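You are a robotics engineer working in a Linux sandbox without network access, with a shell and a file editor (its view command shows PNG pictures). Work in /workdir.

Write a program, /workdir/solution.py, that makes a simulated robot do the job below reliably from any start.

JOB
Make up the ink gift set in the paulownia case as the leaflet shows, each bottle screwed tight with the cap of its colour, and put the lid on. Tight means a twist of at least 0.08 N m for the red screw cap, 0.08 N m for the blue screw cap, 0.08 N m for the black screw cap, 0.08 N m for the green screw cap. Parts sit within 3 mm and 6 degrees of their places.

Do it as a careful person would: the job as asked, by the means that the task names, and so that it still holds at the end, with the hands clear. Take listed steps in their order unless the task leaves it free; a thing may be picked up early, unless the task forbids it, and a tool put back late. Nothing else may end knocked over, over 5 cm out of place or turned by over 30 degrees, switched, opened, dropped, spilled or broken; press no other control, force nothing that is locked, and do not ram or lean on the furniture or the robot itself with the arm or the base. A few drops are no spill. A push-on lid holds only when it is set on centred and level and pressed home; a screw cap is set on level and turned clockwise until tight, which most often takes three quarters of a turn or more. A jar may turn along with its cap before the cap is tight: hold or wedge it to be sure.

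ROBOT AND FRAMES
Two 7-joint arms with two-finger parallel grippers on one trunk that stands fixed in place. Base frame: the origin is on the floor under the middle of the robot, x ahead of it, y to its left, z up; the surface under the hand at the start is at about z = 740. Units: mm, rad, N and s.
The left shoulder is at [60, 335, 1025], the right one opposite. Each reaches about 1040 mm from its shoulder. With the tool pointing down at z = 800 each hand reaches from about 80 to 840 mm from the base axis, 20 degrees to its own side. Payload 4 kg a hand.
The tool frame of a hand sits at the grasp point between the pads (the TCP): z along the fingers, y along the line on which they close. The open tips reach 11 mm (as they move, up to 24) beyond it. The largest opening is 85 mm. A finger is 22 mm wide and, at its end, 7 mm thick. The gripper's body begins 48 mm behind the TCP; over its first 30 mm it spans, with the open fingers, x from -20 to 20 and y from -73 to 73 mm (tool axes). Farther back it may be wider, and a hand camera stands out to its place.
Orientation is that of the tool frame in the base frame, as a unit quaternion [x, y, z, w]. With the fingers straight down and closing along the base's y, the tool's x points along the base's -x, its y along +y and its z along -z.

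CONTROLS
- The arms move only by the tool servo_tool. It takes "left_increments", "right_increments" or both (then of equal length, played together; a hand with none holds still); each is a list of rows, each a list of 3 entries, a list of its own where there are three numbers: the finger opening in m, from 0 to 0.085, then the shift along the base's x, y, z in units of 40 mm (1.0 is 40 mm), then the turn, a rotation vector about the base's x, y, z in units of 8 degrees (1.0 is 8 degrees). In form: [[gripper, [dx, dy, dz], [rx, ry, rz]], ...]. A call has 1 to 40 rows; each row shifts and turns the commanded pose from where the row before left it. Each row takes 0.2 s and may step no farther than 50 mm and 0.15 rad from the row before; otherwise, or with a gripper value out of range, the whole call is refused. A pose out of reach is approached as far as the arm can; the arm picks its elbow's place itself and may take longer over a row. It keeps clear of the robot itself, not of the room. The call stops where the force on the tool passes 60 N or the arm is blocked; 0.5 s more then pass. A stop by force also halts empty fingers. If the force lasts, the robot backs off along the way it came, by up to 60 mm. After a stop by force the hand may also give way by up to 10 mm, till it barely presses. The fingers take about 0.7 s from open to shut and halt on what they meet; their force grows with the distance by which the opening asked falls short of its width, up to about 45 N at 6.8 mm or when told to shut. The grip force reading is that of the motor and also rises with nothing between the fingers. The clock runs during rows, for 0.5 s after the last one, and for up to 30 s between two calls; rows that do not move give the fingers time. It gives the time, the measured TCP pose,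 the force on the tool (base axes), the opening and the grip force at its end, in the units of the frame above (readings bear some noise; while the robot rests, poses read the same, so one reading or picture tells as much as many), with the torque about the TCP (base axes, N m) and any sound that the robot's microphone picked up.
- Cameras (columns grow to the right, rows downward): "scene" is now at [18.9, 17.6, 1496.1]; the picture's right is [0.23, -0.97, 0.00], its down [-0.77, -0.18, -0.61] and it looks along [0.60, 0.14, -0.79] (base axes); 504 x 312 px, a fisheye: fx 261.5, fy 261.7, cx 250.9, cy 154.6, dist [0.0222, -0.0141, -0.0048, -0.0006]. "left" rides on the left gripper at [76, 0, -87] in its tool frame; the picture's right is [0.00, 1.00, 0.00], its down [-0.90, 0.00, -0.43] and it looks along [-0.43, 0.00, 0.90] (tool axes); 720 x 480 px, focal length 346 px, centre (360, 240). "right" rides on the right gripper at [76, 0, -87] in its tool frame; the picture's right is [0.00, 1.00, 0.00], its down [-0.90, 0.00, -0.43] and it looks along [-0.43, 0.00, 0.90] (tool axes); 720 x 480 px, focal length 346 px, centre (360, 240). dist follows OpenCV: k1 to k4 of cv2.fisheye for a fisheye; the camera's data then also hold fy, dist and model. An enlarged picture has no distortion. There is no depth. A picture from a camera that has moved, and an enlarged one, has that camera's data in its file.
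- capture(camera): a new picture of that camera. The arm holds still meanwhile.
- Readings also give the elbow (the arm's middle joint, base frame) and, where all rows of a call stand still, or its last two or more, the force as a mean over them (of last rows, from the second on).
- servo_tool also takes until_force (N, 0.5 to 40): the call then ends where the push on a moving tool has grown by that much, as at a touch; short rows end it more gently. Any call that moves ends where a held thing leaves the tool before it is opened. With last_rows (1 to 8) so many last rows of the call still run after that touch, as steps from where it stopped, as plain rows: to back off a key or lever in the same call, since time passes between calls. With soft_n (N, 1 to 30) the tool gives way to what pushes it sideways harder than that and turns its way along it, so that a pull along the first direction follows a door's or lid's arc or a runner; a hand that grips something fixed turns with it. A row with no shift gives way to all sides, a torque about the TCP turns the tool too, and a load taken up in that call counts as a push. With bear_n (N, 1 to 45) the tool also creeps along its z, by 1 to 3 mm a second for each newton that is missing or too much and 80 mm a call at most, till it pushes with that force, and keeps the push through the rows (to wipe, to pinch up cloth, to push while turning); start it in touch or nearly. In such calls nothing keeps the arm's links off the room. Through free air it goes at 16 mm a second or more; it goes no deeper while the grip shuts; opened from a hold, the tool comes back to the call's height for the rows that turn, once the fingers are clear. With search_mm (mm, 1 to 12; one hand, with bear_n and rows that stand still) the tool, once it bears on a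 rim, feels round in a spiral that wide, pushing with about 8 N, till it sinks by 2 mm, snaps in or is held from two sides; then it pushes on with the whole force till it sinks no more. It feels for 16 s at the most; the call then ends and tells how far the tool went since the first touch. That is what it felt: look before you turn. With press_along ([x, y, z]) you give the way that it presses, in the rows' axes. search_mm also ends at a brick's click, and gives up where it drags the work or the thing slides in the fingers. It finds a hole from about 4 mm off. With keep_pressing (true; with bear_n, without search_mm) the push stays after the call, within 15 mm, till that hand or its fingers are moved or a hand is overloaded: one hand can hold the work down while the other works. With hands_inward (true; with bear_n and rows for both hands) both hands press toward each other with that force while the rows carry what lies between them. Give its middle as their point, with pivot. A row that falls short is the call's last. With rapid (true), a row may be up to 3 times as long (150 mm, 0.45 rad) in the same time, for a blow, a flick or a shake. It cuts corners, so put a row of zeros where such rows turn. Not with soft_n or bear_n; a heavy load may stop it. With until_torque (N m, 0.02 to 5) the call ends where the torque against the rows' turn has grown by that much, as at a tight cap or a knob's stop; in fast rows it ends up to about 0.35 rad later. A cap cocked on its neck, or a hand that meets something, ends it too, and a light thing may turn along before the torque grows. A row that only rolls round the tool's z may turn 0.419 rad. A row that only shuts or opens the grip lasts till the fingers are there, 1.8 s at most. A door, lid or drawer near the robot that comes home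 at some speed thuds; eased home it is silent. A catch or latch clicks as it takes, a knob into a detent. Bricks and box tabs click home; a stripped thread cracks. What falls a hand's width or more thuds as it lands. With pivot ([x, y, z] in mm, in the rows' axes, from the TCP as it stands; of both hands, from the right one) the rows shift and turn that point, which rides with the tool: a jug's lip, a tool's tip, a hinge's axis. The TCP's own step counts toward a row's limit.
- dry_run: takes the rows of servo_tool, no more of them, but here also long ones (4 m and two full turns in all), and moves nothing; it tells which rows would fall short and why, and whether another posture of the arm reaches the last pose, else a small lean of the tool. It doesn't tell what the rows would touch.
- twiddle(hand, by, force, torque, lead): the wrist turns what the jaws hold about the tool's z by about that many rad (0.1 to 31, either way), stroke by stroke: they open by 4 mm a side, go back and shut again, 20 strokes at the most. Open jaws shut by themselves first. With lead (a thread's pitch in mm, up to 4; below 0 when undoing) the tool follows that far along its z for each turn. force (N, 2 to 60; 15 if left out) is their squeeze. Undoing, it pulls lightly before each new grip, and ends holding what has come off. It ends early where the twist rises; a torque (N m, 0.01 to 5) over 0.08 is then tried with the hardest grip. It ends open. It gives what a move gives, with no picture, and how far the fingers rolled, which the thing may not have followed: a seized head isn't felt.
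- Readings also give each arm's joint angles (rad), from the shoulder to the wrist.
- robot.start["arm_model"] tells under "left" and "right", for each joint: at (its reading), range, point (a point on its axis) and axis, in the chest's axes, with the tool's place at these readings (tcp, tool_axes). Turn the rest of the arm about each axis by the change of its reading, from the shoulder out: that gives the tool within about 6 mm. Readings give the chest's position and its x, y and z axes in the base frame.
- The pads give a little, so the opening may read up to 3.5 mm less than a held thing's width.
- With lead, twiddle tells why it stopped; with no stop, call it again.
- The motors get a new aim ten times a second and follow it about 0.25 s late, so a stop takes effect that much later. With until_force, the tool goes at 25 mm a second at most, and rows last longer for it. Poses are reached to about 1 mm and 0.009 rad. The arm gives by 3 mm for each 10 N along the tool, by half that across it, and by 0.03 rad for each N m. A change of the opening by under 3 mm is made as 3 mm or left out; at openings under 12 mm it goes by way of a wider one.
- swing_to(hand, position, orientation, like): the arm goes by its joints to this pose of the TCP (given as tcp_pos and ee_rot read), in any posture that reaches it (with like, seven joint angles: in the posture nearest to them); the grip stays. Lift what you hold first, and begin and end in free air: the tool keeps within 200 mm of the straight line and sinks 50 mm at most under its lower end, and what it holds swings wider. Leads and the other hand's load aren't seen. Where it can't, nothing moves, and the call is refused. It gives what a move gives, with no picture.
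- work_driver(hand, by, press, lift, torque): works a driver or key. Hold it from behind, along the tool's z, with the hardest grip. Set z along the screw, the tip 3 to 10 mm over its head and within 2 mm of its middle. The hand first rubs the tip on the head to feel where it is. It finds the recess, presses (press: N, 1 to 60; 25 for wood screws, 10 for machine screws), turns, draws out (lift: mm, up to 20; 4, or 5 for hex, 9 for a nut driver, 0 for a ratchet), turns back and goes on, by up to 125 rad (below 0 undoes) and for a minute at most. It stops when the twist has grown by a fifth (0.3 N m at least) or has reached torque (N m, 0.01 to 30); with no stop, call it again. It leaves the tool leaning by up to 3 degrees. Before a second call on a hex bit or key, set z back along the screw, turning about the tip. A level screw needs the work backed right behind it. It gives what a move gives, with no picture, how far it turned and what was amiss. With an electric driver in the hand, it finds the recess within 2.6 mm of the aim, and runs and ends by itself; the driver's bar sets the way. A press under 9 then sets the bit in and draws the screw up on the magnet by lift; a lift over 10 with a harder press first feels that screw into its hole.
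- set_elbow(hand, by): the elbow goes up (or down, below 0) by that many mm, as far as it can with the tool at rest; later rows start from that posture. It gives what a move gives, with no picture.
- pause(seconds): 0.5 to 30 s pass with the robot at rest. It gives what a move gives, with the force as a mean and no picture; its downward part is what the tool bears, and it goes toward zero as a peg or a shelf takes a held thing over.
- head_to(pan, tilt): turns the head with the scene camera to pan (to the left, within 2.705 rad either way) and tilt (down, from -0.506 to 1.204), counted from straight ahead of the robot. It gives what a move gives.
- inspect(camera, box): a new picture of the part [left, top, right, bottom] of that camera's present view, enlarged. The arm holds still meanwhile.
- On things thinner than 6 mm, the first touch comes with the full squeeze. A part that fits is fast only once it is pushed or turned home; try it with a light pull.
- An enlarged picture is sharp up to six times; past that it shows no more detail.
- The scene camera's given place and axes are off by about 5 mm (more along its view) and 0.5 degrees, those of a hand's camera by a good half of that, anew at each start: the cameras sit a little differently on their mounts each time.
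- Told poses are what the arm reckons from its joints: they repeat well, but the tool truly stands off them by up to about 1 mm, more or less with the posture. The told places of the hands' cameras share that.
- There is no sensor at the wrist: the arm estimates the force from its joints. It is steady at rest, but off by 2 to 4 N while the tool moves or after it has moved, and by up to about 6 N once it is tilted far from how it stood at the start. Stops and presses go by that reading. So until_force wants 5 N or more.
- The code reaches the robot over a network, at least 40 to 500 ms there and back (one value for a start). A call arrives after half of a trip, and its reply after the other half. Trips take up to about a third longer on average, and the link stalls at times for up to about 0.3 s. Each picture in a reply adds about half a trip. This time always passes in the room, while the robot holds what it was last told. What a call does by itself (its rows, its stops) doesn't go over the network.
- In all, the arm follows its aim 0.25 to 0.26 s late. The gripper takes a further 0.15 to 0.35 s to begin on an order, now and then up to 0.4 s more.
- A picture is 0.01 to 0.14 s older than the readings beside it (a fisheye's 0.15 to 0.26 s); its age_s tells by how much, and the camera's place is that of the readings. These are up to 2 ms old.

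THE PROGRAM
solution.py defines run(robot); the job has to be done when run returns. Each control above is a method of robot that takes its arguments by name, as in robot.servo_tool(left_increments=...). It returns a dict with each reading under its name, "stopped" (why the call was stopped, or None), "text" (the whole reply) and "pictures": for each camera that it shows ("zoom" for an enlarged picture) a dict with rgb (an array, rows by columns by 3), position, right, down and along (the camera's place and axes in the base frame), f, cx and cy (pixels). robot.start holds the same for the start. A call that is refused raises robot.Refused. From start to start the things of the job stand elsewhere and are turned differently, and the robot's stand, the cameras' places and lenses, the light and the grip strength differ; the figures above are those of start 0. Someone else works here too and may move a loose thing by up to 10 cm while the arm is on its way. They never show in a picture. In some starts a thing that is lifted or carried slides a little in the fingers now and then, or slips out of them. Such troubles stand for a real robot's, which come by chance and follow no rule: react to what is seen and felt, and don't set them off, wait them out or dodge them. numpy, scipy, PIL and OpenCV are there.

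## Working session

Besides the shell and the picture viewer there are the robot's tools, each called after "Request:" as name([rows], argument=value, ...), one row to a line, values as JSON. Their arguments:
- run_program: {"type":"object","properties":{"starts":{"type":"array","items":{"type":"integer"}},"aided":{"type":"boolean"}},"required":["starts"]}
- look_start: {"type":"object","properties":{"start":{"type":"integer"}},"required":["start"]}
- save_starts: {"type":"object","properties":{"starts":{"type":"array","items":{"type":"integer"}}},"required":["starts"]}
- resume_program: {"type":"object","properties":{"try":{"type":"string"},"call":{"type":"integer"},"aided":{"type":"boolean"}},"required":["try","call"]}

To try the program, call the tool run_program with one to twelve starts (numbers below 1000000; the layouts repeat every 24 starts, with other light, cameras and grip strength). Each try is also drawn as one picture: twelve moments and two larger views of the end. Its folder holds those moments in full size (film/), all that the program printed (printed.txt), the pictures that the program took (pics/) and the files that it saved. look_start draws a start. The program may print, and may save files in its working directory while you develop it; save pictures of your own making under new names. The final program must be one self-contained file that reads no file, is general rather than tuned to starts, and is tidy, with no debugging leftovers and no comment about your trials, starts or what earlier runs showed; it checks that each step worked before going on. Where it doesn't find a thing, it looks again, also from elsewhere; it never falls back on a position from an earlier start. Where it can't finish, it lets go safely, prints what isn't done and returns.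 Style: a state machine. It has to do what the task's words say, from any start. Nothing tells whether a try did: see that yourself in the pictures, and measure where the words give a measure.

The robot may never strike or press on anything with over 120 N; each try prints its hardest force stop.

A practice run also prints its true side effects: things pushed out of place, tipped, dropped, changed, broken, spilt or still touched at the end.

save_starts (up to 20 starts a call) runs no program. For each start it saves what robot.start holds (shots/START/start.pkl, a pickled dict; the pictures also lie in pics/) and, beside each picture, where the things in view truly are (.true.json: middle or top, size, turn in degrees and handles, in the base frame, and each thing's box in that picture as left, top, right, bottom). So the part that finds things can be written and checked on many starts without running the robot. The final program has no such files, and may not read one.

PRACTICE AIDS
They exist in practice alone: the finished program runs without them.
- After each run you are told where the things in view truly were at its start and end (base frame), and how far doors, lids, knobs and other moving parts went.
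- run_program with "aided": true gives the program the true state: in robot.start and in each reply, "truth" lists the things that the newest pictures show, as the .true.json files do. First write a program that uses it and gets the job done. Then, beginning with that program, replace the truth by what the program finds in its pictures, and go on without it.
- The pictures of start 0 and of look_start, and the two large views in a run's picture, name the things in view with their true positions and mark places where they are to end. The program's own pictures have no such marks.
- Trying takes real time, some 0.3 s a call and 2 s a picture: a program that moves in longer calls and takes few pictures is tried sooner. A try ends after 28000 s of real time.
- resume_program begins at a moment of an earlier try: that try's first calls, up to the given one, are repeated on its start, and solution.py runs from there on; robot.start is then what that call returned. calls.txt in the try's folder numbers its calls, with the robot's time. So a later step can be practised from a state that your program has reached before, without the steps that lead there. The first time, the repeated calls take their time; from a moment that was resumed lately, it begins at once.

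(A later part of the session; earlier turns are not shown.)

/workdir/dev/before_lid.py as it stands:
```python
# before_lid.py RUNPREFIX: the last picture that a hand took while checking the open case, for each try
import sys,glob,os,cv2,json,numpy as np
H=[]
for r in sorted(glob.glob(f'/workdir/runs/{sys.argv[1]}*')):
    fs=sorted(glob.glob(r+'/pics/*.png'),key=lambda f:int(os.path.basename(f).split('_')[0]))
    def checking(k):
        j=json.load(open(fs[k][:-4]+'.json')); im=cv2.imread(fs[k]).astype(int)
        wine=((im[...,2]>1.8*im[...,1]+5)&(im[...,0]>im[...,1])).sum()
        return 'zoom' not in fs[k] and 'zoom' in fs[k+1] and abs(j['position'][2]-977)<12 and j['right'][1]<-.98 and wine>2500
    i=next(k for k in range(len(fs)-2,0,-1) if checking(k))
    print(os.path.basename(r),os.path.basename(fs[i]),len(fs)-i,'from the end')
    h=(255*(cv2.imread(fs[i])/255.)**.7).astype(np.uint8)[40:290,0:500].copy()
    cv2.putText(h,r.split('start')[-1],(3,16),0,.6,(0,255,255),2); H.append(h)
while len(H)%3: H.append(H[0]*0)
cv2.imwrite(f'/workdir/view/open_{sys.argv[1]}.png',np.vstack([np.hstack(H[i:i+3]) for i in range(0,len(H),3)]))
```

Request:
run_program(starts=[72,73,74,75,76,77,78,79,80,81,82,83])

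```text
start 72: the program ran to its end; ended at 2008 s after 1180 calls; force stops 0; side effects: none; picture: runs/033_start72/film.png
truly, at the start (base frame, mm): long divider middle [711.0, 288.0, 763.0], turned -97.0 degrees; short divider middle [677.0, 383.0, 763.0], turned -7.0 degrees; short divider middle [670.0, 323.0, 763.0], turned -7.0 degrees; short divider middle [664.0, 264.0, 763.0], turned -7.0 degrees; short divider middle [657.0, 204.0, 763.0], turned -7.0 degrees; square red ink bottle middle [543.0, 312.0, 765.0], turned -92.0 degrees; square blue ink bottle middle [396.0, -108.0, 765.0], turned 178.0 degrees; square black ink bottle middle [660.0, 82.0, 765.0], turned 67.0 degrees; square green ink bottle middle [418.0, 340.0, 765.0], turned -108.0 degrees; porcelain rinse cup middle [408.0, -222.0, 764.0], turned 169.0 degrees; flocked pen bed middle [558.0, -406.0, 752.0], turned -138.0 degrees; gift glass pen middle [701.0, -34.0, 757.0], turned -127.0 degrees; paulownia case lid middle [835.0, -385.0, 766.0], turned 68.0 degrees; red screw cap middle [369.0, -385.0, 748.0], turned -126.0 degrees; blue screw cap middle [439.0, 87.0, 748.0], turned -161.0 degrees; black screw cap middle [678.0, -159.0, 748.0], turned 72.0 degrees
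truly, at the end (base frame, mm): paulownia case lid middle [550.0, -50.0, 794.0], turned -89.0 degrees
The gift set is made up.

start 73: the program ran to its end; ended at 896 s after 346 calls; force stops 0; side effects: none; picture: runs/033_start73/film.png
truly, at the start (base frame, mm): long divider middle [728.0, 176.0, 763.0], turned -92.0 degrees; short divider middle [687.0, 268.0, 763.0], turned -2.0 degrees; short divider middle [685.0, 208.0, 763.0], turned -2.0 degrees; short divider middle [683.0, 148.0, 763.0], turned -2.0 degrees; short divider middle [682.0, 88.0, 763.0], turned -2.0 degrees; square red ink bottle middle [509.0, 182.0, 765.0], turned 111.0 degrees; square blue ink bottle middle [573.0, 325.0, 765.0], turned 19.0 degrees; square black ink bottle middle [433.0, 422.0, 765.0], turned -115.0 degrees; square green ink bottle middle [692.0, 401.0, 765.0], turned 130.0 degrees; porcelain rinse cup middle [369.0, -119.0, 764.0], turned -15.0 degrees; flocked pen bed middle [581.0, -364.0, 752.0], turned -88.0 degrees; gift glass pen middle [680.0, -150.0, 757.0], turned -79.0 degrees; paulownia case lid middle [728.0, -389.0, 766.0], turned -70.0 degrees; red screw cap middle [428.0, -61.0, 748.0], turned -61.0 degrees; blue screw cap middle [465.0, -275.0, 748.0], turned -73.0 degrees; black screw cap middle [474.0, -418.0, 748.0], turned 140.0 degrees
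truly, at the end (base frame, mm): long divider middle [554.0, -50.0, 760.0], turned -90.0 degrees; short divider middle [529.0, 23.0, 760.0], turned 0.0 degrees; short divider middle [530.0, 1.0, 760.0], turned 147.0 degrees; short divider middle [683.0, 148.0, 763.0], turned -2.0 degrees; short divider middle [682.0, 88.0, 763.0], turned -2.0 degrees; square red ink bottle middle [509.0, 182.0, 765.0], turned 111.0 degrees; square blue ink bottle middle [573.0, 325.0, 765.0], turned 19.0 degrees; square black ink bottle middle [433.0, 422.0, 765.0], turned -115.0 degrees; square green ink bottle middle [692.0, 401.0, 765.0], turned 130.0 degrees; porcelain rinse cup middle [369.0, -119.0, 764.0], turned -15.0 degrees; flocked pen bed middle [581.0, -364.0, 752.0], turned -88.0 degrees; gift glass pen middle [680.0, -150.0, 757.0], turned -79.0 degrees; paulownia case lid middle [728.0, -389.0, 766.0], turned -70.0 degrees; red screw cap middle [428.0, -61.0, 748.0], turned -61.0 degrees; blue screw cap middle [465.0, -275.0, 748.0], turned -73.0 degrees; black screw cap middle [474.0, -418.0, 748.0], turned 140.0 degrees
The short divider 2 slipped out of the fingers during PRESENT.
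The short divider 2 slipped out of the fingers during ALIGN.
The short divider 2 isn't seen where it was expected.
The short divider 2 isn't seen where it was expected.
The short divider 2 isn't seen where it was expected.
The short divider 2 isn't seen where it was expected.
The short divider 2 isn't seen where it was expected.
The short divider 2 isn't seen where it was expected.
The short divider 2 isn't seen where it was expected.
Giving up: GRASP keeps failing.
Not done: short divider 2, short divider 3, short divider 4, pen bed, pen, red bottle, blue bottle, black bottle, green bottle, red cap, blue cap, black cap, green cap, cup, lid

start 74: the program ran to its end; ended at 2063 s after 1202 calls; force stops 0; side effects: none; picture: runs/033_start74/film.png
truly, at the start (base frame, mm): long divider middle [683.0, 353.0, 763.0], turned -82.0 degrees; short divider middle [627.0, 436.0, 763.0], turned 8.0 degrees; short divider middle [635.0, 376.0, 763.0], turned 8.0 degrees; short divider middle [643.0, 317.0, 763.0], turned 8.0 degrees; short divider middle [652.0, 258.0, 763.0], turned 8.0 degrees; square red ink bottle middle [420.0, -70.0, 765.0], turned 100.0 degrees; square blue ink bottle middle [422.0, 357.0, 765.0], turned 86.0 degrees; square black ink bottle middle [513.0, 544.0, 765.0], turned -130.0 degrees; square green ink bottle middle [524.0, 421.0, 765.0], turned -3.0 degrees; porcelain rinse cup middle [748.0, -45.0, 764.0], turned 109.0 degrees; flocked pen bed middle [432.0, -192.0, 752.0], turned 165.0 degrees; gift glass pen middle [696.0, 86.0, 757.0], turned -96.0 degrees; paulownia case lid middle [770.0, -347.0, 766.0], turned -16.0 degrees; red screw cap middle [382.0, -363.0, 748.0], turned -21.0 degrees; blue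 screw cap middle [599.0, -120.0, 748.0], turned -126.0 degrees; black screw cap middle [423.0, -273.0, 748.0], turned 47.0 degrees
truly, at the end (base frame, mm): long divider middle [563.0, 51.0, 760.0], turned -88.0 degrees; short divider middle [536.0, 124.0, 760.0], turned 1.0 degrees; short divider middle [537.0, 75.0, 760.0], turned 1.0 degrees; short divider middle [538.0, 26.0, 760.0], turned 2.0 degrees; short divider middle [539.0, -23.0, 760.0], turned 1.0 degrees; square red ink bottle middle [536.0, 148.0, 770.0], turned -89.0 degrees; square blue ink bottle middle [536.0, 99.0, 770.0], turned -89.0 degrees; square black ink bottle middle [538.0, 50.0, 770.0], turned -89.0 degrees; square green ink bottle middle [540.0, 2.0, 770.0], turned -88.0 degrees; porcelain rinse cup middle [541.0, -48.0, 769.0], turned -72.0 degrees; flocked pen bed middle [582.0, 51.0, 757.0], turned -88.0 degrees; gift glass pen middle [584.0, 51.0, 767.0], turned -177.0 degrees; paulownia case lid middle [557.0, 50.0, 794.0], turned -88.0 degrees; red screw cap middle [536.0, 148.0, 791.0], turned -154.0 degrees; blue screw cap middle [536.0, 99.0, 791.0], turned 101.0 degrees; black screw cap middle [538.0, 50.0, 791.0], turned -102.0 degrees
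The black bottle slipped out of the fingers during GRASP.
The gift set is made up.

start 75: the program ran to its end; ended at 2036 s after 1187 calls; force stops 0; side effects: none; picture: runs/033_start75/film.png
truly, at the start (base frame, mm): long divider middle [801.0, 239.0, 763.0], turned -96.0 degrees; short divider middle [760.0, 274.0, 763.0], turned -6.0 degrees; short divider middle [754.0, 214.0, 763.0], turned -6.0 degrees; short divider middle [748.0, 154.0, 763.0], turned -6.0 degrees; square red ink bottle middle [403.0, 37.0, 765.0], turned 176.0 degrees; square blue ink bottle middle [555.0, 184.0, 765.0], turned 93.0 degrees; square black ink bottle middle [467.0, 437.0, 765.0], turned 165.0 degrees; square green ink bottle middle [663.0, 166.0, 765.0], turned 16.0 degrees; porcelain rinse cup middle [606.0, -339.0, 764.0], turned -6.0 degrees; flocked pen bed middle [546.0, -518.0, 752.0], turned 156.0 degrees; gift glass pen middle [723.0, 10.0, 757.0], turned -95.0 degrees; paulownia case lid middle [762.0, -345.0, 766.0], turned 95.0 degrees; red screw cap middle [461.0, 11.0, 748.0], turned -52.0 degrees; blue screw cap middle [482.0, -115.0, 748.0], turned -21.0 degrees; black screw cap middle [479.0, -284.0, 748.0], turned -118.0 degrees; green screw cap middle [557.0, -415.0, 748.0], turned 86.0 degrees
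truly, at the end (base frame, mm): long divider middle [608.0, -51.0, 760.0], turned -89.0 degrees; short divider middle [582.0, 22.0, 760.0], turned 0.0 degrees; short divider middle [583.0, -27.0, 760.0], turned 1.0 degrees; short divider middle [583.0, -75.0, 760.0], turned 1.0 degrees; short divider middle [584.0, -125.0, 760.0], turned -179.0 degrees; square red ink bottle middle [583.0, 46.0, 770.0], turned -90.0 degrees; square blue ink bottle middle [583.0, -2.0, 770.0], turned -92.0 degrees; square black ink bottle middle [583.0, -51.0, 770.0], turned -89.0 degrees; square green ink bottle middle [585.0, -99.0, 770.0], turned -89.0 degrees; flocked pen bed middle [628.0, -52.0, 757.0], turned -89.0 degrees; gift glass pen middle [628.0, -51.0, 767.0], turned -89.0 degrees; paulownia case lid middle [603.0, -52.0, 794.0], turned -89.0 degrees; red screw cap middle [583.0, 46.0, 791.0], turned 128.0 degrees; blue screw cap middle [583.0, -2.0, 791.0], turned 168.0 degrees; black screw cap middle [583.0, -51.0, 791.0], turned 92.0 degrees
The short divider 4 slipped out of the fingers during ALIGN.
The gift set is made up.

start 76: the program ran to its end; ended at 2030 s after 1195 calls; force stops 0; side effects: none; picture: runs/033_start76/film.png
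truly, at the start (base frame, mm): long divider middle [737.0, 286.0, 763.0], turned -77.0 degrees; short divider middle [687.0, 305.0, 763.0], turned 13.0 degrees; short divider middle [700.0, 247.0, 763.0], turned 13.0 degrees; short divider middle [714.0, 188.0, 763.0], turned 13.0 degrees; square red ink bottle middle [413.0, -111.0, 765.0], turned 156.0 degrees; square blue ink bottle middle [301.0, 266.0, 765.0], turned 81.0 degrees; square black ink bottle middle [497.0, 355.0, 765.0], turned 74.0 degrees; square green ink bottle middle [539.0, 505.0, 765.0], turned 30.0 degrees; porcelain rinse cup middle [535.0, -367.0, 764.0], turned 108.0 degrees; flocked pen bed middle [634.0, -455.0, 752.0], turned -3.0 degrees; gift glass pen middle [642.0, -36.0, 757.0], turned -86.0 degrees; paulownia case lid middle [728.0, -346.0, 766.0], turned -2.0 degrees; red screw cap middle [497.0, -286.0, 748.0], turned -9.0 degrees; blue screw cap middle [723.0, -17.0, 748.0], turned 25.0 degrees; black screw cap middle [434.0, -494.0, 748.0], turned 148.0 degrees; green screw cap middle [381.0, -216.0, 748.0], turned -62.0 degrees
truly, at the end (base frame, mm): long divider middle [564.0, -50.0, 760.0], turned -93.0 degrees; short divider middle [543.0, 25.0, 760.0], turned -3.0 degrees; short divider middle [540.0, -24.0, 760.0], turned -3.0 degrees; short divider middle [537.0, -73.0, 760.0], turned -2.0 degrees; short divider middle [535.0, -122.0, 760.0], turned -3.0 degrees; square red ink bottle middle [544.0, 49.0, 770.0], turned -93.0 degrees; square blue ink bottle middle [542.0, 0.0, 770.0], turned -95.0 degrees; square black ink bottle middle [539.0, -48.0, 770.0], turned -93.0 degrees; square green ink bottle middle [536.0, -97.0, 770.0], turned -92.0 degrees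; flocked pen bed middle [583.0, -51.0, 757.0], turned -93.0 degrees; gift glass pen middle [582.0, -54.0, 767.0], turned -6.0 degrees; paulownia case lid middle [559.0, -50.0, 794.0], turned -93.0 degrees; red screw cap middle [544.0, 49.0, 791.0], turned -162.0 degrees; blue screw cap middle [542.0, 0.0, 791.0], turned -153.0 degrees; green screw cap middle [536.0, -97.0, 791.0], turned 133.0 degrees
The blue cap isn't seen where it was expected.
The gift set is made up.

start 77: the program ran to its end; ended at 1899 s after 1205 calls; force stops 0; side effects: none; picture: runs/033_start77/film.png
truly, at the start (base frame, mm): long divider middle [714.0, 395.0, 763.0], turned -95.0 degrees; short divider middle [678.0, 489.0, 763.0], turned -5.0 degrees; short divider middle [672.0, 429.0, 763.0], turned -5.0 degrees; short divider middle [667.0, 369.0, 763.0], turned -5.0 degrees; short divider middle [662.0, 309.0, 763.0], turned -5.0 degrees; square red ink bottle middle [439.0, 92.0, 765.0], turned 157.0 degrees; square blue ink bottle middle [759.0, 74.0, 765.0], turned -60.0 degrees; square black ink bottle middle [564.0, 325.0, 765.0], turned -66.0 degrees; square green ink bottle middle [525.0, 411.0, 765.0], turned -169.0 degrees; porcelain rinse cup middle [304.0, 18.0, 764.0], turned -47.0 degrees; flocked pen bed middle [442.0, -215.0, 752.0], turned -151.0 degrees; gift glass pen middle [682.0, 69.0, 757.0], turned -88.0 degrees; paulownia case lid middle [778.0, -240.0, 766.0], turned -15.0 degrees; red screw cap middle [440.0, -371.0, 748.0], turned 154.0 degrees; blue screw cap middle [690.0, -66.0, 748.0], turned -81.0 degrees; black screw cap middle [559.0, -83.0, 748.0], turned 85.0 degrees
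truly, at the end (base frame, mm): long divider middle [552.0, 104.0, 760.0], turned -91.0 degrees; short divider middle [529.0, 178.0, 760.0], turned -1.0 degrees; short divider middle [528.0, 129.0, 760.0], turned -1.0 degrees; short divider middle [526.0, 80.0, 760.0], turned -1.0 degrees; short divider middle [525.0, 31.0, 760.0], turned -1.0 degrees; square red ink bottle middle [530.0, 203.0, 770.0], turned -91.0 degrees; square blue ink bottle middle [528.0, 154.0, 770.0], turned -92.0 degrees; square black ink bottle middle [527.0, 105.0, 770.0], turned -91.0 degrees; square green ink bottle middle [526.0, 56.0, 770.0], turned -91.0 degrees; porcelain rinse cup middle [524.0, 7.0, 769.0], turned 148.0 degrees; flocked pen bed middle [572.0, 103.0, 757.0], turned -91.0 degrees; gift glass pen middle [571.0, 103.0, 767.0], turned -91.0 degrees; paulownia case lid middle [546.0, 103.0, 794.0], turned -91.0 degrees; red screw cap middle [530.0, 203.0, 791.0], turned 19.0 degrees; blue screw cap middle [528.0, 154.0, 791.0], turned 112.0 degrees; black screw cap middle [527.0, 105.0, 791.0], turned -51.0 degrees
The gift set is made up.

start 78: the program ran to its end; ended at 2144 s after 1245 calls; force stops 0; side effects: none; picture: runs/033_start78/film.png
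truly, at the start (base frame, mm): long divider middle [760.0, 425.0, 763.0], turned -89.0 degrees; short divider middle [715.0, 515.0, 763.0], turned 1.0 degrees; short divider middle [716.0, 455.0, 763.0], turned 1.0 degrees; short divider middle [717.0, 395.0, 763.0], turned 1.0 degrees; short divider middle [717.0, 335.0, 763.0], turned 1.0 degrees; square red ink bottle middle [415.0, 398.0, 765.0], turned 134.0 degrees; square blue ink bottle middle [599.0, 307.0, 765.0], turned -180.0 degrees; square black ink bottle middle [408.0, 305.0, 765.0], turned -163.0 degrees; square green ink bottle middle [523.0, 320.0, 765.0], turned 48.0 degrees; porcelain rinse cup middle [677.0, -75.0, 764.0], turned -179.0 degrees; flocked pen bed middle [598.0, -233.0, 752.0], turned 115.0 degrees; gift glass pen middle [672.0, 40.0, 757.0], turned -102.0 degrees; paulownia case lid middle [793.0, -306.0, 766.0], turned -117.0 degrees; red screw cap middle [487.0, -80.0, 748.0], turned -2.0 degrees; blue screw cap middle [741.0, -44.0, 748.0], turned 77.0 degrees; black screw cap middle [381.0, 25.0, 748.0], turned 64.0 degrees
truly, at the end (base frame, mm): long divider middle [554.0, 104.0, 760.0], turned -90.0 degrees; short divider middle [529.0, 177.0, 760.0], turned 0.0 degrees; short divider middle [530.0, 128.0, 760.0], turned 0.0 degrees; short divider middle [529.0, 79.0, 760.0], turned 0.0 degrees; short divider middle [529.0, 30.0, 760.0], turned 0.0 degrees; square red ink bottle middle [530.0, 202.0, 770.0], turned -92.0 degrees; square blue ink bottle middle [531.0, 152.0, 770.0], turned -90.0 degrees; square black ink bottle middle [530.0, 104.0, 770.0], turned -92.0 degrees; square green ink bottle middle [530.0, 56.0, 770.0], turned -90.0 degrees; porcelain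 rinse cup middle [530.0, 5.0, 769.0], turned -180.0 degrees; flocked pen bed middle [574.0, 104.0, 757.0], turned -90.0 degrees; gift glass pen middle [573.0, 101.0, 767.0], turned -90.0 degrees; paulownia case lid middle [549.0, 103.0, 794.0], turned -90.0 degrees; red screw cap middle [530.0, 202.0, 791.0], turned 160.0 degrees; blue screw cap middle [531.0, 152.0, 791.0], turned -103.0 degrees; black screw cap middle [530.0, 104.0, 791.0], turned -117.0 degrees
The cup slipped out of the fingers during PRESENT.
The gift set is made up.

start 79: the program ran to its end; ended at 1967 s after 1223 calls; force stops 0; side effects: none; picture: runs/033_start79/film.png
truly, at the start (base frame, mm): long divider middle [713.0, 372.0, 763.0], turned -94.0 degrees; short divider middle [677.0, 465.0, 763.0], turned -4.0 degrees; short divider middle [672.0, 405.0, 763.0], turned -4.0 degrees; short divider middle [667.0, 345.0, 763.0], turned -4.0 degrees; short divider middle [663.0, 285.0, 763.0], turned -4.0 degrees; square red ink bottle middle [570.0, 281.0, 765.0], turned -180.0 degrees; square blue ink bottle middle [477.0, 372.0, 765.0], turned -67.0 degrees; square black ink bottle middle [793.0, 325.0, 765.0], turned 16.0 degrees; square green ink bottle middle [519.0, 486.0, 765.0], turned 31.0 degrees; porcelain rinse cup middle [579.0, -138.0, 764.0], turned 86.0 degrees; flocked pen bed middle [467.0, -437.0, 752.0], turned -71.0 degrees; gift glass pen middle [672.0, 61.0, 757.0], turned -89.0 degrees; paulownia case lid middle [675.0, -316.0, 766.0], turned -96.0 degrees; red screw cap middle [657.0, -86.0, 748.0], turned -61.0 degrees; blue screw cap middle [741.0, 141.0, 748.0], turned -18.0 degrees; black screw cap middle [774.0, -255.0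, 748.0], turned 112.0 degrees
truly, at the end (base frame, mm): long divider middle [556.0, 52.0, 760.0], turned -90.0 degrees; short divider middle [531.0, 126.0, 760.0], turned 0.0 degrees; short divider middle [532.0, 77.0, 760.0], turned 0.0 degrees; short divider middle [532.0, 28.0, 760.0], turned 0.0 degrees; short divider middle [531.0, -21.0, 760.0], turned 0.0 degrees; square red ink bottle middle [532.0, 150.0, 770.0], turned -90.0 degrees; square blue ink bottle middle [532.0, 102.0, 770.0], turned -89.0 degrees; square black ink bottle middle [532.0, 53.0, 770.0], turned -89.0 degrees; square green ink bottle middle [532.0, 4.0, 770.0], turned -90.0 degrees; porcelain rinse cup middle [531.0, -46.0, 769.0], turned -78.0 degrees; flocked pen bed middle [576.0, 53.0, 757.0], turned -90.0 degrees; gift glass pen middle [574.0, 52.0, 767.0], turned -89.0 degrees; paulownia case lid middle [552.0, 51.0, 794.0], turned -90.0 degrees; red screw cap middle [532.0, 150.0, 791.0], turned 133.0 degrees; blue screw cap middle [532.0, 102.0, 791.0], turned 132.0 degrees; green screw cap middle [532.0, 4.0, 791.0], turned 141.0 degrees
The green cap isn't seen where it was expected.
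The gift set is made up.

start 80: the program ran to its end; ended at 2354 s after 1240 calls; force stops 0; side effects: none; picture: runs/033_start80/film.png
truly, at the start (base frame, mm): long divider middle [713.0, 358.0, 763.0], turned -90.0 degrees; short divider middle [669.0, 448.0, 763.0], turned 0.0 degrees; short divider middle [669.0, 388.0, 763.0], turned 0.0 degrees; short divider middle [669.0, 328.0, 763.0], turned 0.0 degrees; short divider middle [669.0, 268.0, 763.0], turned 0.0 degrees; square red ink bottle middle [513.0, 409.0, 765.0], turned -21.0 degrees; square blue ink bottle middle [647.0, 159.0, 765.0], turned 122.0 degrees; square black ink bottle middle [534.0, 239.0, 765.0], turned -59.0 degrees; square green ink bottle middle [514.0, 489.0, 765.0], turned 163.0 degrees; porcelain rinse cup middle [391.0, -98.0, 764.0], turned -63.0 degrees; flocked pen bed middle [562.0, -297.0, 752.0], turned 2.0 degrees; gift glass pen middle [645.0, 13.0, 757.0], turned -80.0 degrees; paulownia case lid middle [842.0, -313.0, 766.0], turned 146.0 degrees; red screw cap middle [475.0, -199.0, 748.0], turned 108.0 degrees; blue screw cap middle [705.0, -76.0, 748.0], turned -115.0 degrees; black screw cap middle [777.0, -54.0, 748.0], turned -53.0 degrees
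truly, at the end (base frame, mm): paulownia case lid middle [556.0, -1.0, 794.0], turned -91.0 degrees
The long divider slipped out of the fingers during PRESENT.
The short divider 3 slipped out of the fingers during PRESENT.
The gift set is made up.

start 81: the program ran to its end; ended at 2243 s after 1232 calls; force stops 0; side effects: none; picture: runs/033_start81/film.png
truly, at the start (base frame, mm): long divider middle [735.0, 384.0, 763.0], turned -92.0 degrees; short divider middle [695.0, 476.0, 763.0], turned -2.0 degrees; short divider middle [693.0, 416.0, 763.0], turned -2.0 degrees; short divider middle [690.0, 356.0, 763.0], turned -2.0 degrees; short divider middle [688.0, 296.0, 763.0], turned -2.0 degrees; square red ink bottle middle [670.0, 199.0, 765.0], turned 38.0 degrees; square blue ink bottle middle [560.0, 394.0, 765.0], turned -8.0 degrees; square black ink bottle middle [554.0, 528.0, 765.0], turned -62.0 degrees; square green ink bottle middle [560.0, 333.0, 765.0], turned -2.0 degrees; porcelain rinse cup middle [754.0, 38.0, 764.0], turned -35.0 degrees; flocked pen bed middle [326.0, -296.0, 752.0], turned 127.0 degrees; gift glass pen middle [667.0, 33.0, 757.0], turned -105.0 degrees; paulownia case lid middle [732.0, -317.0, 766.0], turned -107.0 degrees; red screw cap middle [444.0, -301.0, 748.0], turned 46.0 degrees; blue screw cap middle [686.0, -78.0, 748.0], turned -30.0 degrees; black screw cap middle [453.0, 21.0, 748.0], turned -157.0 degrees
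truly, at the end (base frame, mm): porcelain rinse cup middle [534.0, 7.0, 769.0], turned 145.0 degrees; paulownia case lid middle [556.0, 104.0, 794.0], turned -91.0 degrees
The short divider 1 slipped out of the fingers during GRASP.
The gift set is made up.

start 82: the program ran to its end; ended at 2139 s after 1269 calls; force stops 0; side effects: none; picture: runs/033_start82/film.png
truly, at the start (base frame, mm): long divider middle [711.0, 406.0, 763.0], turned -89.0 degrees; short divider middle [665.0, 495.0, 763.0], turned 1.0 degrees; short divider middle [666.0, 435.0, 763.0], turned 1.0 degrees; short divider middle [667.0, 375.0, 763.0], turned 1.0 degrees; short divider middle [668.0, 315.0, 763.0], turned 1.0 degrees; square red ink bottle middle [647.0, 180.0, 765.0], turned -166.0 degrees; square blue ink bottle middle [729.0, 195.0, 765.0], turned 10.0 degrees; square black ink bottle middle [516.0, 408.0, 765.0], turned 81.0 degrees; square green ink bottle middle [382.0, 435.0, 765.0], turned 177.0 degrees; porcelain rinse cup middle [435.0, -16.0, 764.0], turned -102.0 degrees; flocked pen bed middle [499.0, -354.0, 752.0], turned -100.0 degrees; gift glass pen middle [678.0, 70.0, 757.0], turned -125.0 degrees; paulownia case lid middle [781.0, -262.0, 766.0], turned -94.0 degrees; red screw cap middle [601.0, -161.0, 748.0], turned -11.0 degrees; blue screw cap middle [482.0, -175.0, 748.0], turned 107.0 degrees; black screw cap middle [682.0, -49.0, 748.0], turned -3.0 degrees
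truly, at the end (base frame, mm): paulownia case lid middle [563.0, 50.0, 794.0], turned -90.0 degrees
The short divider 3 slipped out of the fingers during PRESENT.
The gift set is made up.

start 83: the program ran to its end; ended at 2184 s after 1205 calls; force stops 0; side effects: none; picture: runs/033_start83/film.png
truly, at the start (base frame, mm): long divider middle [735.0, 371.0, 763.0], turned -101.0 degrees; short divider middle [709.0, 468.0, 763.0], turned -11.0 degrees; short divider middle [686.0, 350.0, 763.0], turned -11.0 degrees; short divider middle [674.0, 292.0, 763.0], turned -11.0 degrees; square red ink bottle middle [593.0, 568.0, 765.0], turned 50.0 degrees; square blue ink bottle middle [348.0, 193.0, 765.0], turned -140.0 degrees; square black ink bottle middle [842.0, 400.0, 765.0], turned 94.0 degrees; square green ink bottle middle [485.0, 444.0, 765.0], turned 110.0 degrees; porcelain rinse cup middle [493.0, -246.0, 764.0], turned -121.0 degrees; flocked pen bed middle [571.0, -280.0, 752.0], turned -84.0 degrees; gift glass pen middle [677.0, 108.0, 757.0], turned -91.0 degrees; paulownia case lid middle [682.0, -275.0, 766.0], turned 96.0 degrees; red screw cap middle [452.0, -39.0, 748.0], turned 120.0 degrees; blue screw cap middle [507.0, 270.0, 748.0], turned 75.0 degrees; black screw cap middle [491.0, -373.0, 748.0], turned 120.0 degrees; green screw cap middle [820.0, -228.0, 748.0], turned 148.0 degrees
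truly, at the end (base frame, mm): long divider middle [567.0, 103.0, 760.0], turned -91.0 degrees; short divider middle [543.0, 177.0, 760.0], turned -1.0 degrees; short divider middle [542.0, 128.0, 760.0], turned -1.0 degrees; short divider middle [542.0, 79.0, 760.0], turned 0.0 degrees; short divider middle [541.0, 30.0, 760.0], turned -1.0 degrees; square red ink bottle middle [543.0, 201.0, 770.0], turned -91.0 degrees; square blue ink bottle middle [543.0, 152.0, 770.0], turned -90.0 degrees; square black ink bottle middle [543.0, 103.0, 770.0], turned -91.0 degrees; square green ink bottle middle [542.0, 55.0, 770.0], turned -90.0 degrees; porcelain rinse cup middle [541.0, 6.0, 769.0], turned 85.0 degrees; flocked pen bed middle [586.0, 102.0, 757.0], turned -91.0 degrees; gift glass pen middle [588.0, 101.0, 767.0], turned -92.0 degrees; paulownia case lid middle [561.0, 102.0, 794.0], turned -91.0 degrees; red screw cap middle [543.0, 201.0, 791.0], turned -61.0 degrees; blue screw cap middle [543.0, 152.0, 791.0], turned 180.0 degrees; black screw cap middle [543.0, 103.0, 791.0], turned -16.0 degrees
The gift set is made up.
```

```bash
cd /workdir; export OMP_NUM_THREADS=1 OPENBLAS_NUM_THREADS=1; python3 dev/before_lid.py 033; ls runs/033_start73/pics/*.png | sed 's/.*\///' | sort -n | awk -F_ '$1>150' | tr '\n' ' '
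```

```text
033_start72 1169_right.png 16 from the end
033_start73 118_left.png 62 from the end
033_start74 1218_right.png 14 from the end
033_start75 1201_right.png 14 from the end
033_start76 1209_right.png 14 from the end
033_start77 1200_left.png 16 from the end
033_start78 1245_left.png 16 from the end
033_start79 1233_right.png 16 from the end
033_start80 1227_right.png 16 from the end
033_start81 1247_right.png 14 from the end
033_start82 1262_right.png 16 from the end
033_start83 1216_right.png 16 from the end
158_left.png 160_zoom.png 164_left.png 168_left.png 182_right.png 188_right.png 194_right.png 200_right.png 208_right.png 210_zoom.png 216_right.png 222_right.png 227_right.png 233_zoom.png 235_zoom.png 237_zoom.png 241_left.png 244_left.png 249_zoom.png 251_zoom.png 253_zoom.png 260_right.png 265_right.png 271_right.png 276_zoom.png 278_zoom.png 280_zoom.png 283_left.png 287_left.png 291_left.png 296_left.png 301_left.png 305_left.png 314_zoom.png 316_zoom.png 318_zoom.png 325_right.png 329_right.png 334_right.png 339_zoom.png 341_zoom.png 343_zoom.png 346_left.png 350_left.png 357_zoom.png 359_zoom.png 361_zoom.png 368_right.png 373_right.png 378_right.png 383_zoom.png 385_zoom.png 387_zoom.png 390_left.png 
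```

View /workdir/view/open_033.png

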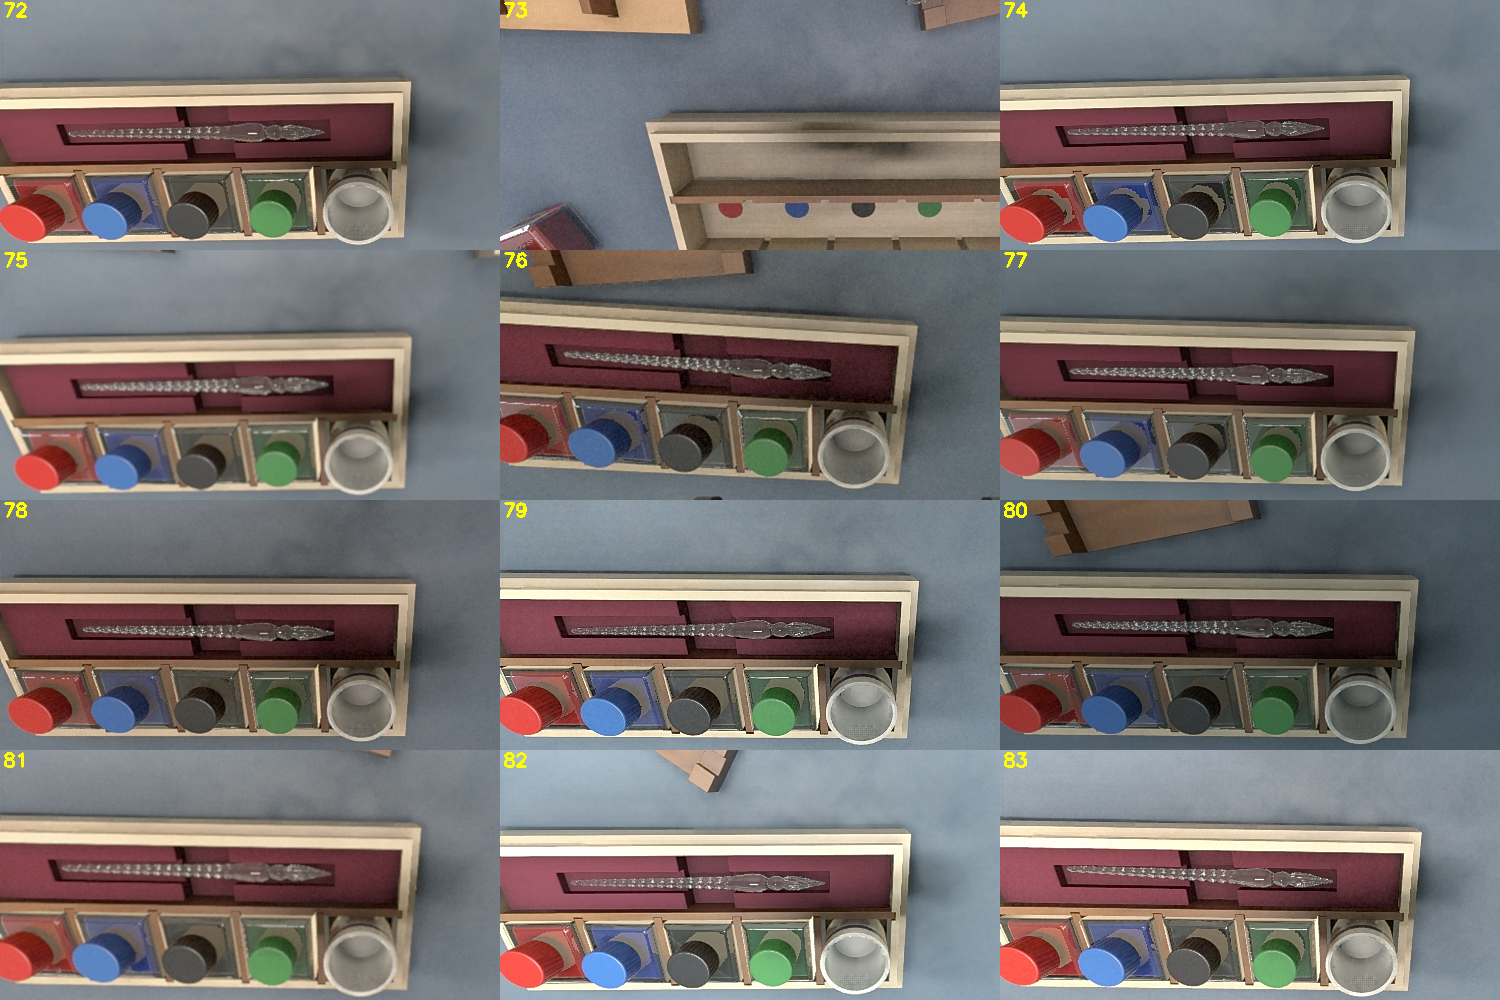

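```bash
cd /workdir; python3 - <<'E'
import cv2,numpy as np,glob
ns='208_right 216_right 222_right 227_right 241_left 244_left 260_right 283_left 287_left'.split()
ims=[cv2.putText(cv2.resize(cv2.imread(f'runs/033_start73/pics/{n}.png'),(540,360)),n,(5,20),0,.6,(0,255,255),2) for n in ns]
cv2.imwrite('view/a.jpg',np.vstack([np.hstack(ims[i:i+3]) for i in (0,3,6)]))
E
cat src/35_colours.py | sed -n 95,276p
```

```text
        hulls = np.stack([carry(upright(0, 0, 0, yaw), hull) for yaw in yaws])
        outlines = (eye + (hulls - eye) * eye[2] / (eye[2] - hulls[..., 2:]))[..., 1::-1] / self.STEP
        half = int(np.abs(outlines).max()) + 5
        stencils = []
        for outline in outlines:
            inside = np.zeros((2 * half + 1,) * 2, np.uint8)
            cv2.fillConvexPoly(inside, cv2.convexHull(np.rint(outline + half).astype(np.int32)), 1)
            near, far = (cv2.dilate(inside, disc(radius)) for radius in (1, 4))
            stencils.append([np.float32(mask / mask.sum()) for mask in (inside, far - near)])
        return stencils, half

    def search(self, hull, colours, yaws, known):
        """Where patches of the colours, other than the known ones, have the outline of the hull.

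        Gives (merit, pose), the best first.
        """
        own = self.patches(colours, known)
        layers = own, (self.colours["table"] + 1 - own) / 2
        patches = cv2.morphologyEx(np.uint8(own > 0.4), cv2.MORPH_CLOSE, disc(2))
        _, _, boxes, middles = cv2.connectedComponentsWithStats(patches)
        least = 0.3 * cv2.contourArea(cv2.convexHull(np.float32(hull[:, :2] / self.STEP)))
        finds = []
        for (column, row, width, height, area), middle in zip(boxes[1:], middles[1:].astype(int)):
            if area < least:
                continue
            stencils, half = self.stencils(hull, self.points[middle[1], middle[0]], yaws)
            window = np.s_[row:row + height + 2 * half, column:column + width + 2 * half]
            inside, around = (np.pad(layer, half)[window] for layer in layers)
            merits = np.stack([cv2.matchTemplate(inside, inner, cv2.TM_CCORR)
                               * cv2.matchTemplate(around, outer, cv2.TM_CCORR) for inner, outer in stencils])
            places = self.points[row:row + height, column:column + width]
            for _ in range(2):
                turn, down, right = best = np.unravel_index(merits.argmax(), merits.shape)
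                finds.append((merits[best], upright(*places[down, right], yaws[turn])))
                merits[:, norm(places - places[down, right]) < np.ptp(hull[:, 1])] = 0
        return sorted((find for find in finds if find[0] > 0.1), key=lambda find: -find[0])


def surface_of(shape, count, random):
    """Points spread evenly over a shape's hull, and the normals there."""
    hull = ConvexHull(shape.hull())
    corners = hull.points[hull.simplices]
    areas = np.cumsum(norm(np.cross(corners[:, 1] - corners[:, 0], corners[:, 2] - corners[:, 0])))
    faces = np.searchsorted(areas, (np.arange(count) + 0.5) / count * areas[-1])
    return np.einsum("ij,ijk->ik", random.dirichlet((1, 1, 1), count), corners[faces]), hull.equations[faces, :3]


class Relief:
    """The height of the table and of the things that stand on it."""

    def __init__(self, solids):
        self.corner = np.array([TABLE_X[0], TABLE_Y[0]])
        self.heights = np.full((int(np.ptp(TABLE_Y)), int(np.ptp(TABLE_X))), TABLE, np.float32)
        pieces = [carry(pose, piece) for shape, pose in solids for piece in shape.pieces()]
        for piece in sorted(pieces, key=lambda piece: piece[:, 2].max()):
            cv2.fillConvexPoly(self.heights, cv2.convexHull(np.int32(piece[:, :2] - self.corner)), piece[:, 2].max())

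    def gaps(self, points):
        """How far the points are over it."""
        return points[..., 2] - cv2.remap(self.heights, np.float32(points[..., :2] - self.corner), None,
                                          cv2.INTER_NEAREST, borderMode=cv2.BORDER_REPLICATE)

    def room(self, point):
        """How far the point is from the nearest of the things, as seen from above."""
        column, row = np.clip(point[:2] - self.corner, 0, np.array(self.heights.shape[::-1]) - 1).astype(int)
        return self.rooms[row, column]

    def rooms(self):
        return cv2.distanceTransform(np.uint8(self.heights == TABLE), cv2.DIST_L2, 5)


class Silhouette:
    """Judges any pose of a thing by how it covers patches of its colours and rests on what is there."""

    def __init__(self, thing, maps, others):
        self.maps, self.middle, self.random = maps, thing.shape.middle(), np.random.default_rng(0)
        self.hull = thing.shape.hull() - self.middle
        sizes = np.ptp(self.hull, axis=0)
        self.levers = np.sqrt(sizes @ sizes - sizes ** 2) / 2
        self.relief = Relief([(other.shape, other.pose) for other in others])
        self.sights = unit(self.random.normal(size=(300, 3)))
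        edges = [np.stack(thing.shape.edges(self.middle + 300 * sight)) for sight in self.sights]
        self.edges = np.stack([edge[:, np.arange(64 * edge.any()) * edge.shape[1] // 64] for edge in edges], 1)
        self.edges[0] -= self.middle
        self.faces = []
        for shape, colours in thing.kind.marks or [(thing.shape, None)]:
            colours = colours or thing.colours
            alike = [(other.shape, other.pose) for other in others
                     if other.kind is LEAFLET or {*other.colours} <= {*colours}]
            points, normals = surface_of(shape, 150, self.random)
            self.faces.append((points - self.middle, normals, [table_map.gain(colours, alike) for table_map in maps]))

    def merits(self, places, turns):
        """Near 1 for each view that a pose fits. Places are of the middle, and get lifted out of the table."""
        back = turns.inv().as_matrix()
        places[:, 2] = np.maximum(places[:, 2], TABLE - (self.hull @ back)[..., 2].min(1))
        merits, floating = 0, np.inf
        for points, normals, gains in self.faces:
            points = places[:, None] + points @ back
            gaps = self.relief.gaps(points)
            floating = np.minimum(floating, np.maximum(gaps.min(1), 0))
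            for table_map, gain in zip(self.maps, gains):
                facing = np.abs(turns.apply(unit(table_map.view.eye - places), inverse=True) @ normals.T)
                merits += 2 * (facing * np.where(gaps > -4, table_map.behind(gain, points), -0.1)).mean(1)
        merits /= len(self.faces)
        if self.edges.size:
            edginess = sum(self.edginess(table_map.view, places, back) - 0.15 for table_map in self.maps)
            merits += edginess * np.clip(2 + 5 * merits / len(self.maps), 0, 3)
        return merits - floating / 200

    def edginess(self, view, places, back):
        """For each pose, how clearly the view shows edges along those of the thing."""
        sights = (np.einsum("ijk,ik->ij", back, view.eye - places) @ self.sights.T).argmax(1)
        offsets, tangents = self.edges[:, sights] @ back
        pixels = view.project(places[:, None] + offsets)
        along = view.project(places[:, None] + offsets + tangents) - pixels
        return view.edginess(pixels, along[..., ::-1] * (1, -1)).mean(1)

    def seeds(self, near, radius, count):
        """Places on the lines of sight to the patches around a point."""
        places = []
        for table_map, gain in zip(self.maps, self.faces[-1][2]):
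            spots = table_map.points[(gain > 0.3) & (norm(table_map.points[..., :2] - near[:2]) < radius)]
            if len(spots):
                spots = self.random.choice(spots, count // len(self.maps))
                rays = table_map.view.eye - spots
                places.append(spots + rays / rays[:, 2:] * self.random.uniform(-10, 70, (len(spots), 1)))
        return np.vstack([near + self.random.normal(0, 30, (count // 4, 3)), *places])

    def climb(self, places, lying, level):
        """Climbs from the places to the best pose that lies that way, level or not. Gives merit and pose."""
        top = lying.apply(UP, inverse=True)
        turning = (np.abs(top) if level else 1) / self.levers
        turns = Rotation.from_rotvec(self.random.uniform(-np.pi, np.pi, (len(places), 1)) * UP) * lying
        merits = self.merits(places, turns)
        for step, climbers in zip(np.geomspace(10, 0.5, 30), np.geomspace(150, 4, 30).astype(int)):
            parents = np.repeat(np.argsort(-merits)[:climbers], 600 // climbers).reshape(climbers, -1)
            moves = self.random.normal(0, step, (*parents.shape, 6)) * self.random.integers(0, 2, (*parents.shape, 6))
            moves[:, 0] = 0
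            places = (places[parents] + moves[..., :3]).reshape(-1, 3)
            turns = turns[parents.ravel()] * Rotation.from_rotvec(moves[..., 3:].reshape(-1, 3) * turning)
            leans = norm(turns.apply(top) - UP)
            merits = (self.merits(places, turns) - 0.3 * leans - (leans > 0.9)).reshape(parents.shape)
            best = merits.argmax(1) + np.arange(climbers) * parents.shape[1]
            places, turns, merits = places[best], turns[best], merits.max(1)
        best = merits.argmax()
        return merits[best], frame(places[best], turns[best].as_rotvec()) @ frame(-self.middle)

    def best_poses(self, near, radius):
        """The best pose around a point for each side that the thing may lie on, as (merit, pose)."""
        finds = [self.climb(self.seeds(near, radius, 6000), Rotation.from_rotvec(np.array(tip) * 90 * DEG), level)
                 for tip in ((0, 0, 0), (1, 0, 0), (2, 0, 0), (3, 0, 0), (0, 1, 0)) for level in (True, False)]
        least = max(0.08, 0.6 * max(merit for merit, _ in finds))
        return sorted((find for find in finds if find[0] > least), key=lambda find: -find[0])


def glint_fit(view, pose, play):
    """Lays the glass pen's glints and its pale outline on the picture. Gives the pose and how well the glints fit."""
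    step = 0.5
    along, across = np.meshgrid(spread(90, step), spread(8, step))
    body = np.abs(across) <= np.interp(along, (-79, -78, 17, 34, 44, 61, 80, 81), (-1, 2, 4, 5, 3.5, 4, 1, -1))
    glinting = body & (abs(along - 31) > 14)
    patterns = [np.float32(mask / mask.sum() - ~mask / (~mask).sum()) for mask in (glinting, body)]
    shifts = spread(round(play[0]), step), spread(round(play[1]), step)
    strip = np.meshgrid(spread(90 + shifts[0][-1], step), spread(8 + shifts[1][-1], step), [PEN_AXIS])
    results = []
    for yaw in spread(play[5], 0.6 * DEG):
        trial = pose @ upright(0, 0, 0, yaw)
        points = carry(trial, np.concatenate(strip, -1))
        light = tones(view.sample(view.project(points)))[..., 2]
        shown = view.shows(points.reshape(-1, 3)).reshape(light.shape)
        merits = []
        for pattern, span in zip(patterns, ((1, 9), (25, 1))):
            bright = np.clip(cv2.morphologyEx(light, cv2.MORPH_TOPHAT, np.ones(span)) / 0.13, 0, 1) ** 2
            bright = cv2.blur(np.float32(np.where(shown, bright - 0.12, 0)), (9, 1))
            merits.append(cv2.matchTemplate(bright, pattern, cv2.TM_CCORR))
        _, merit, _, (x, y) = cv2.minMaxLoc(sum(merits))
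        results.append((merit, trial @ frame((shifts[0][x], shifts[1][y], 0)), float(merits[0][y, x])))
    return max(results, key=lambda result: result[0])[1:]
```

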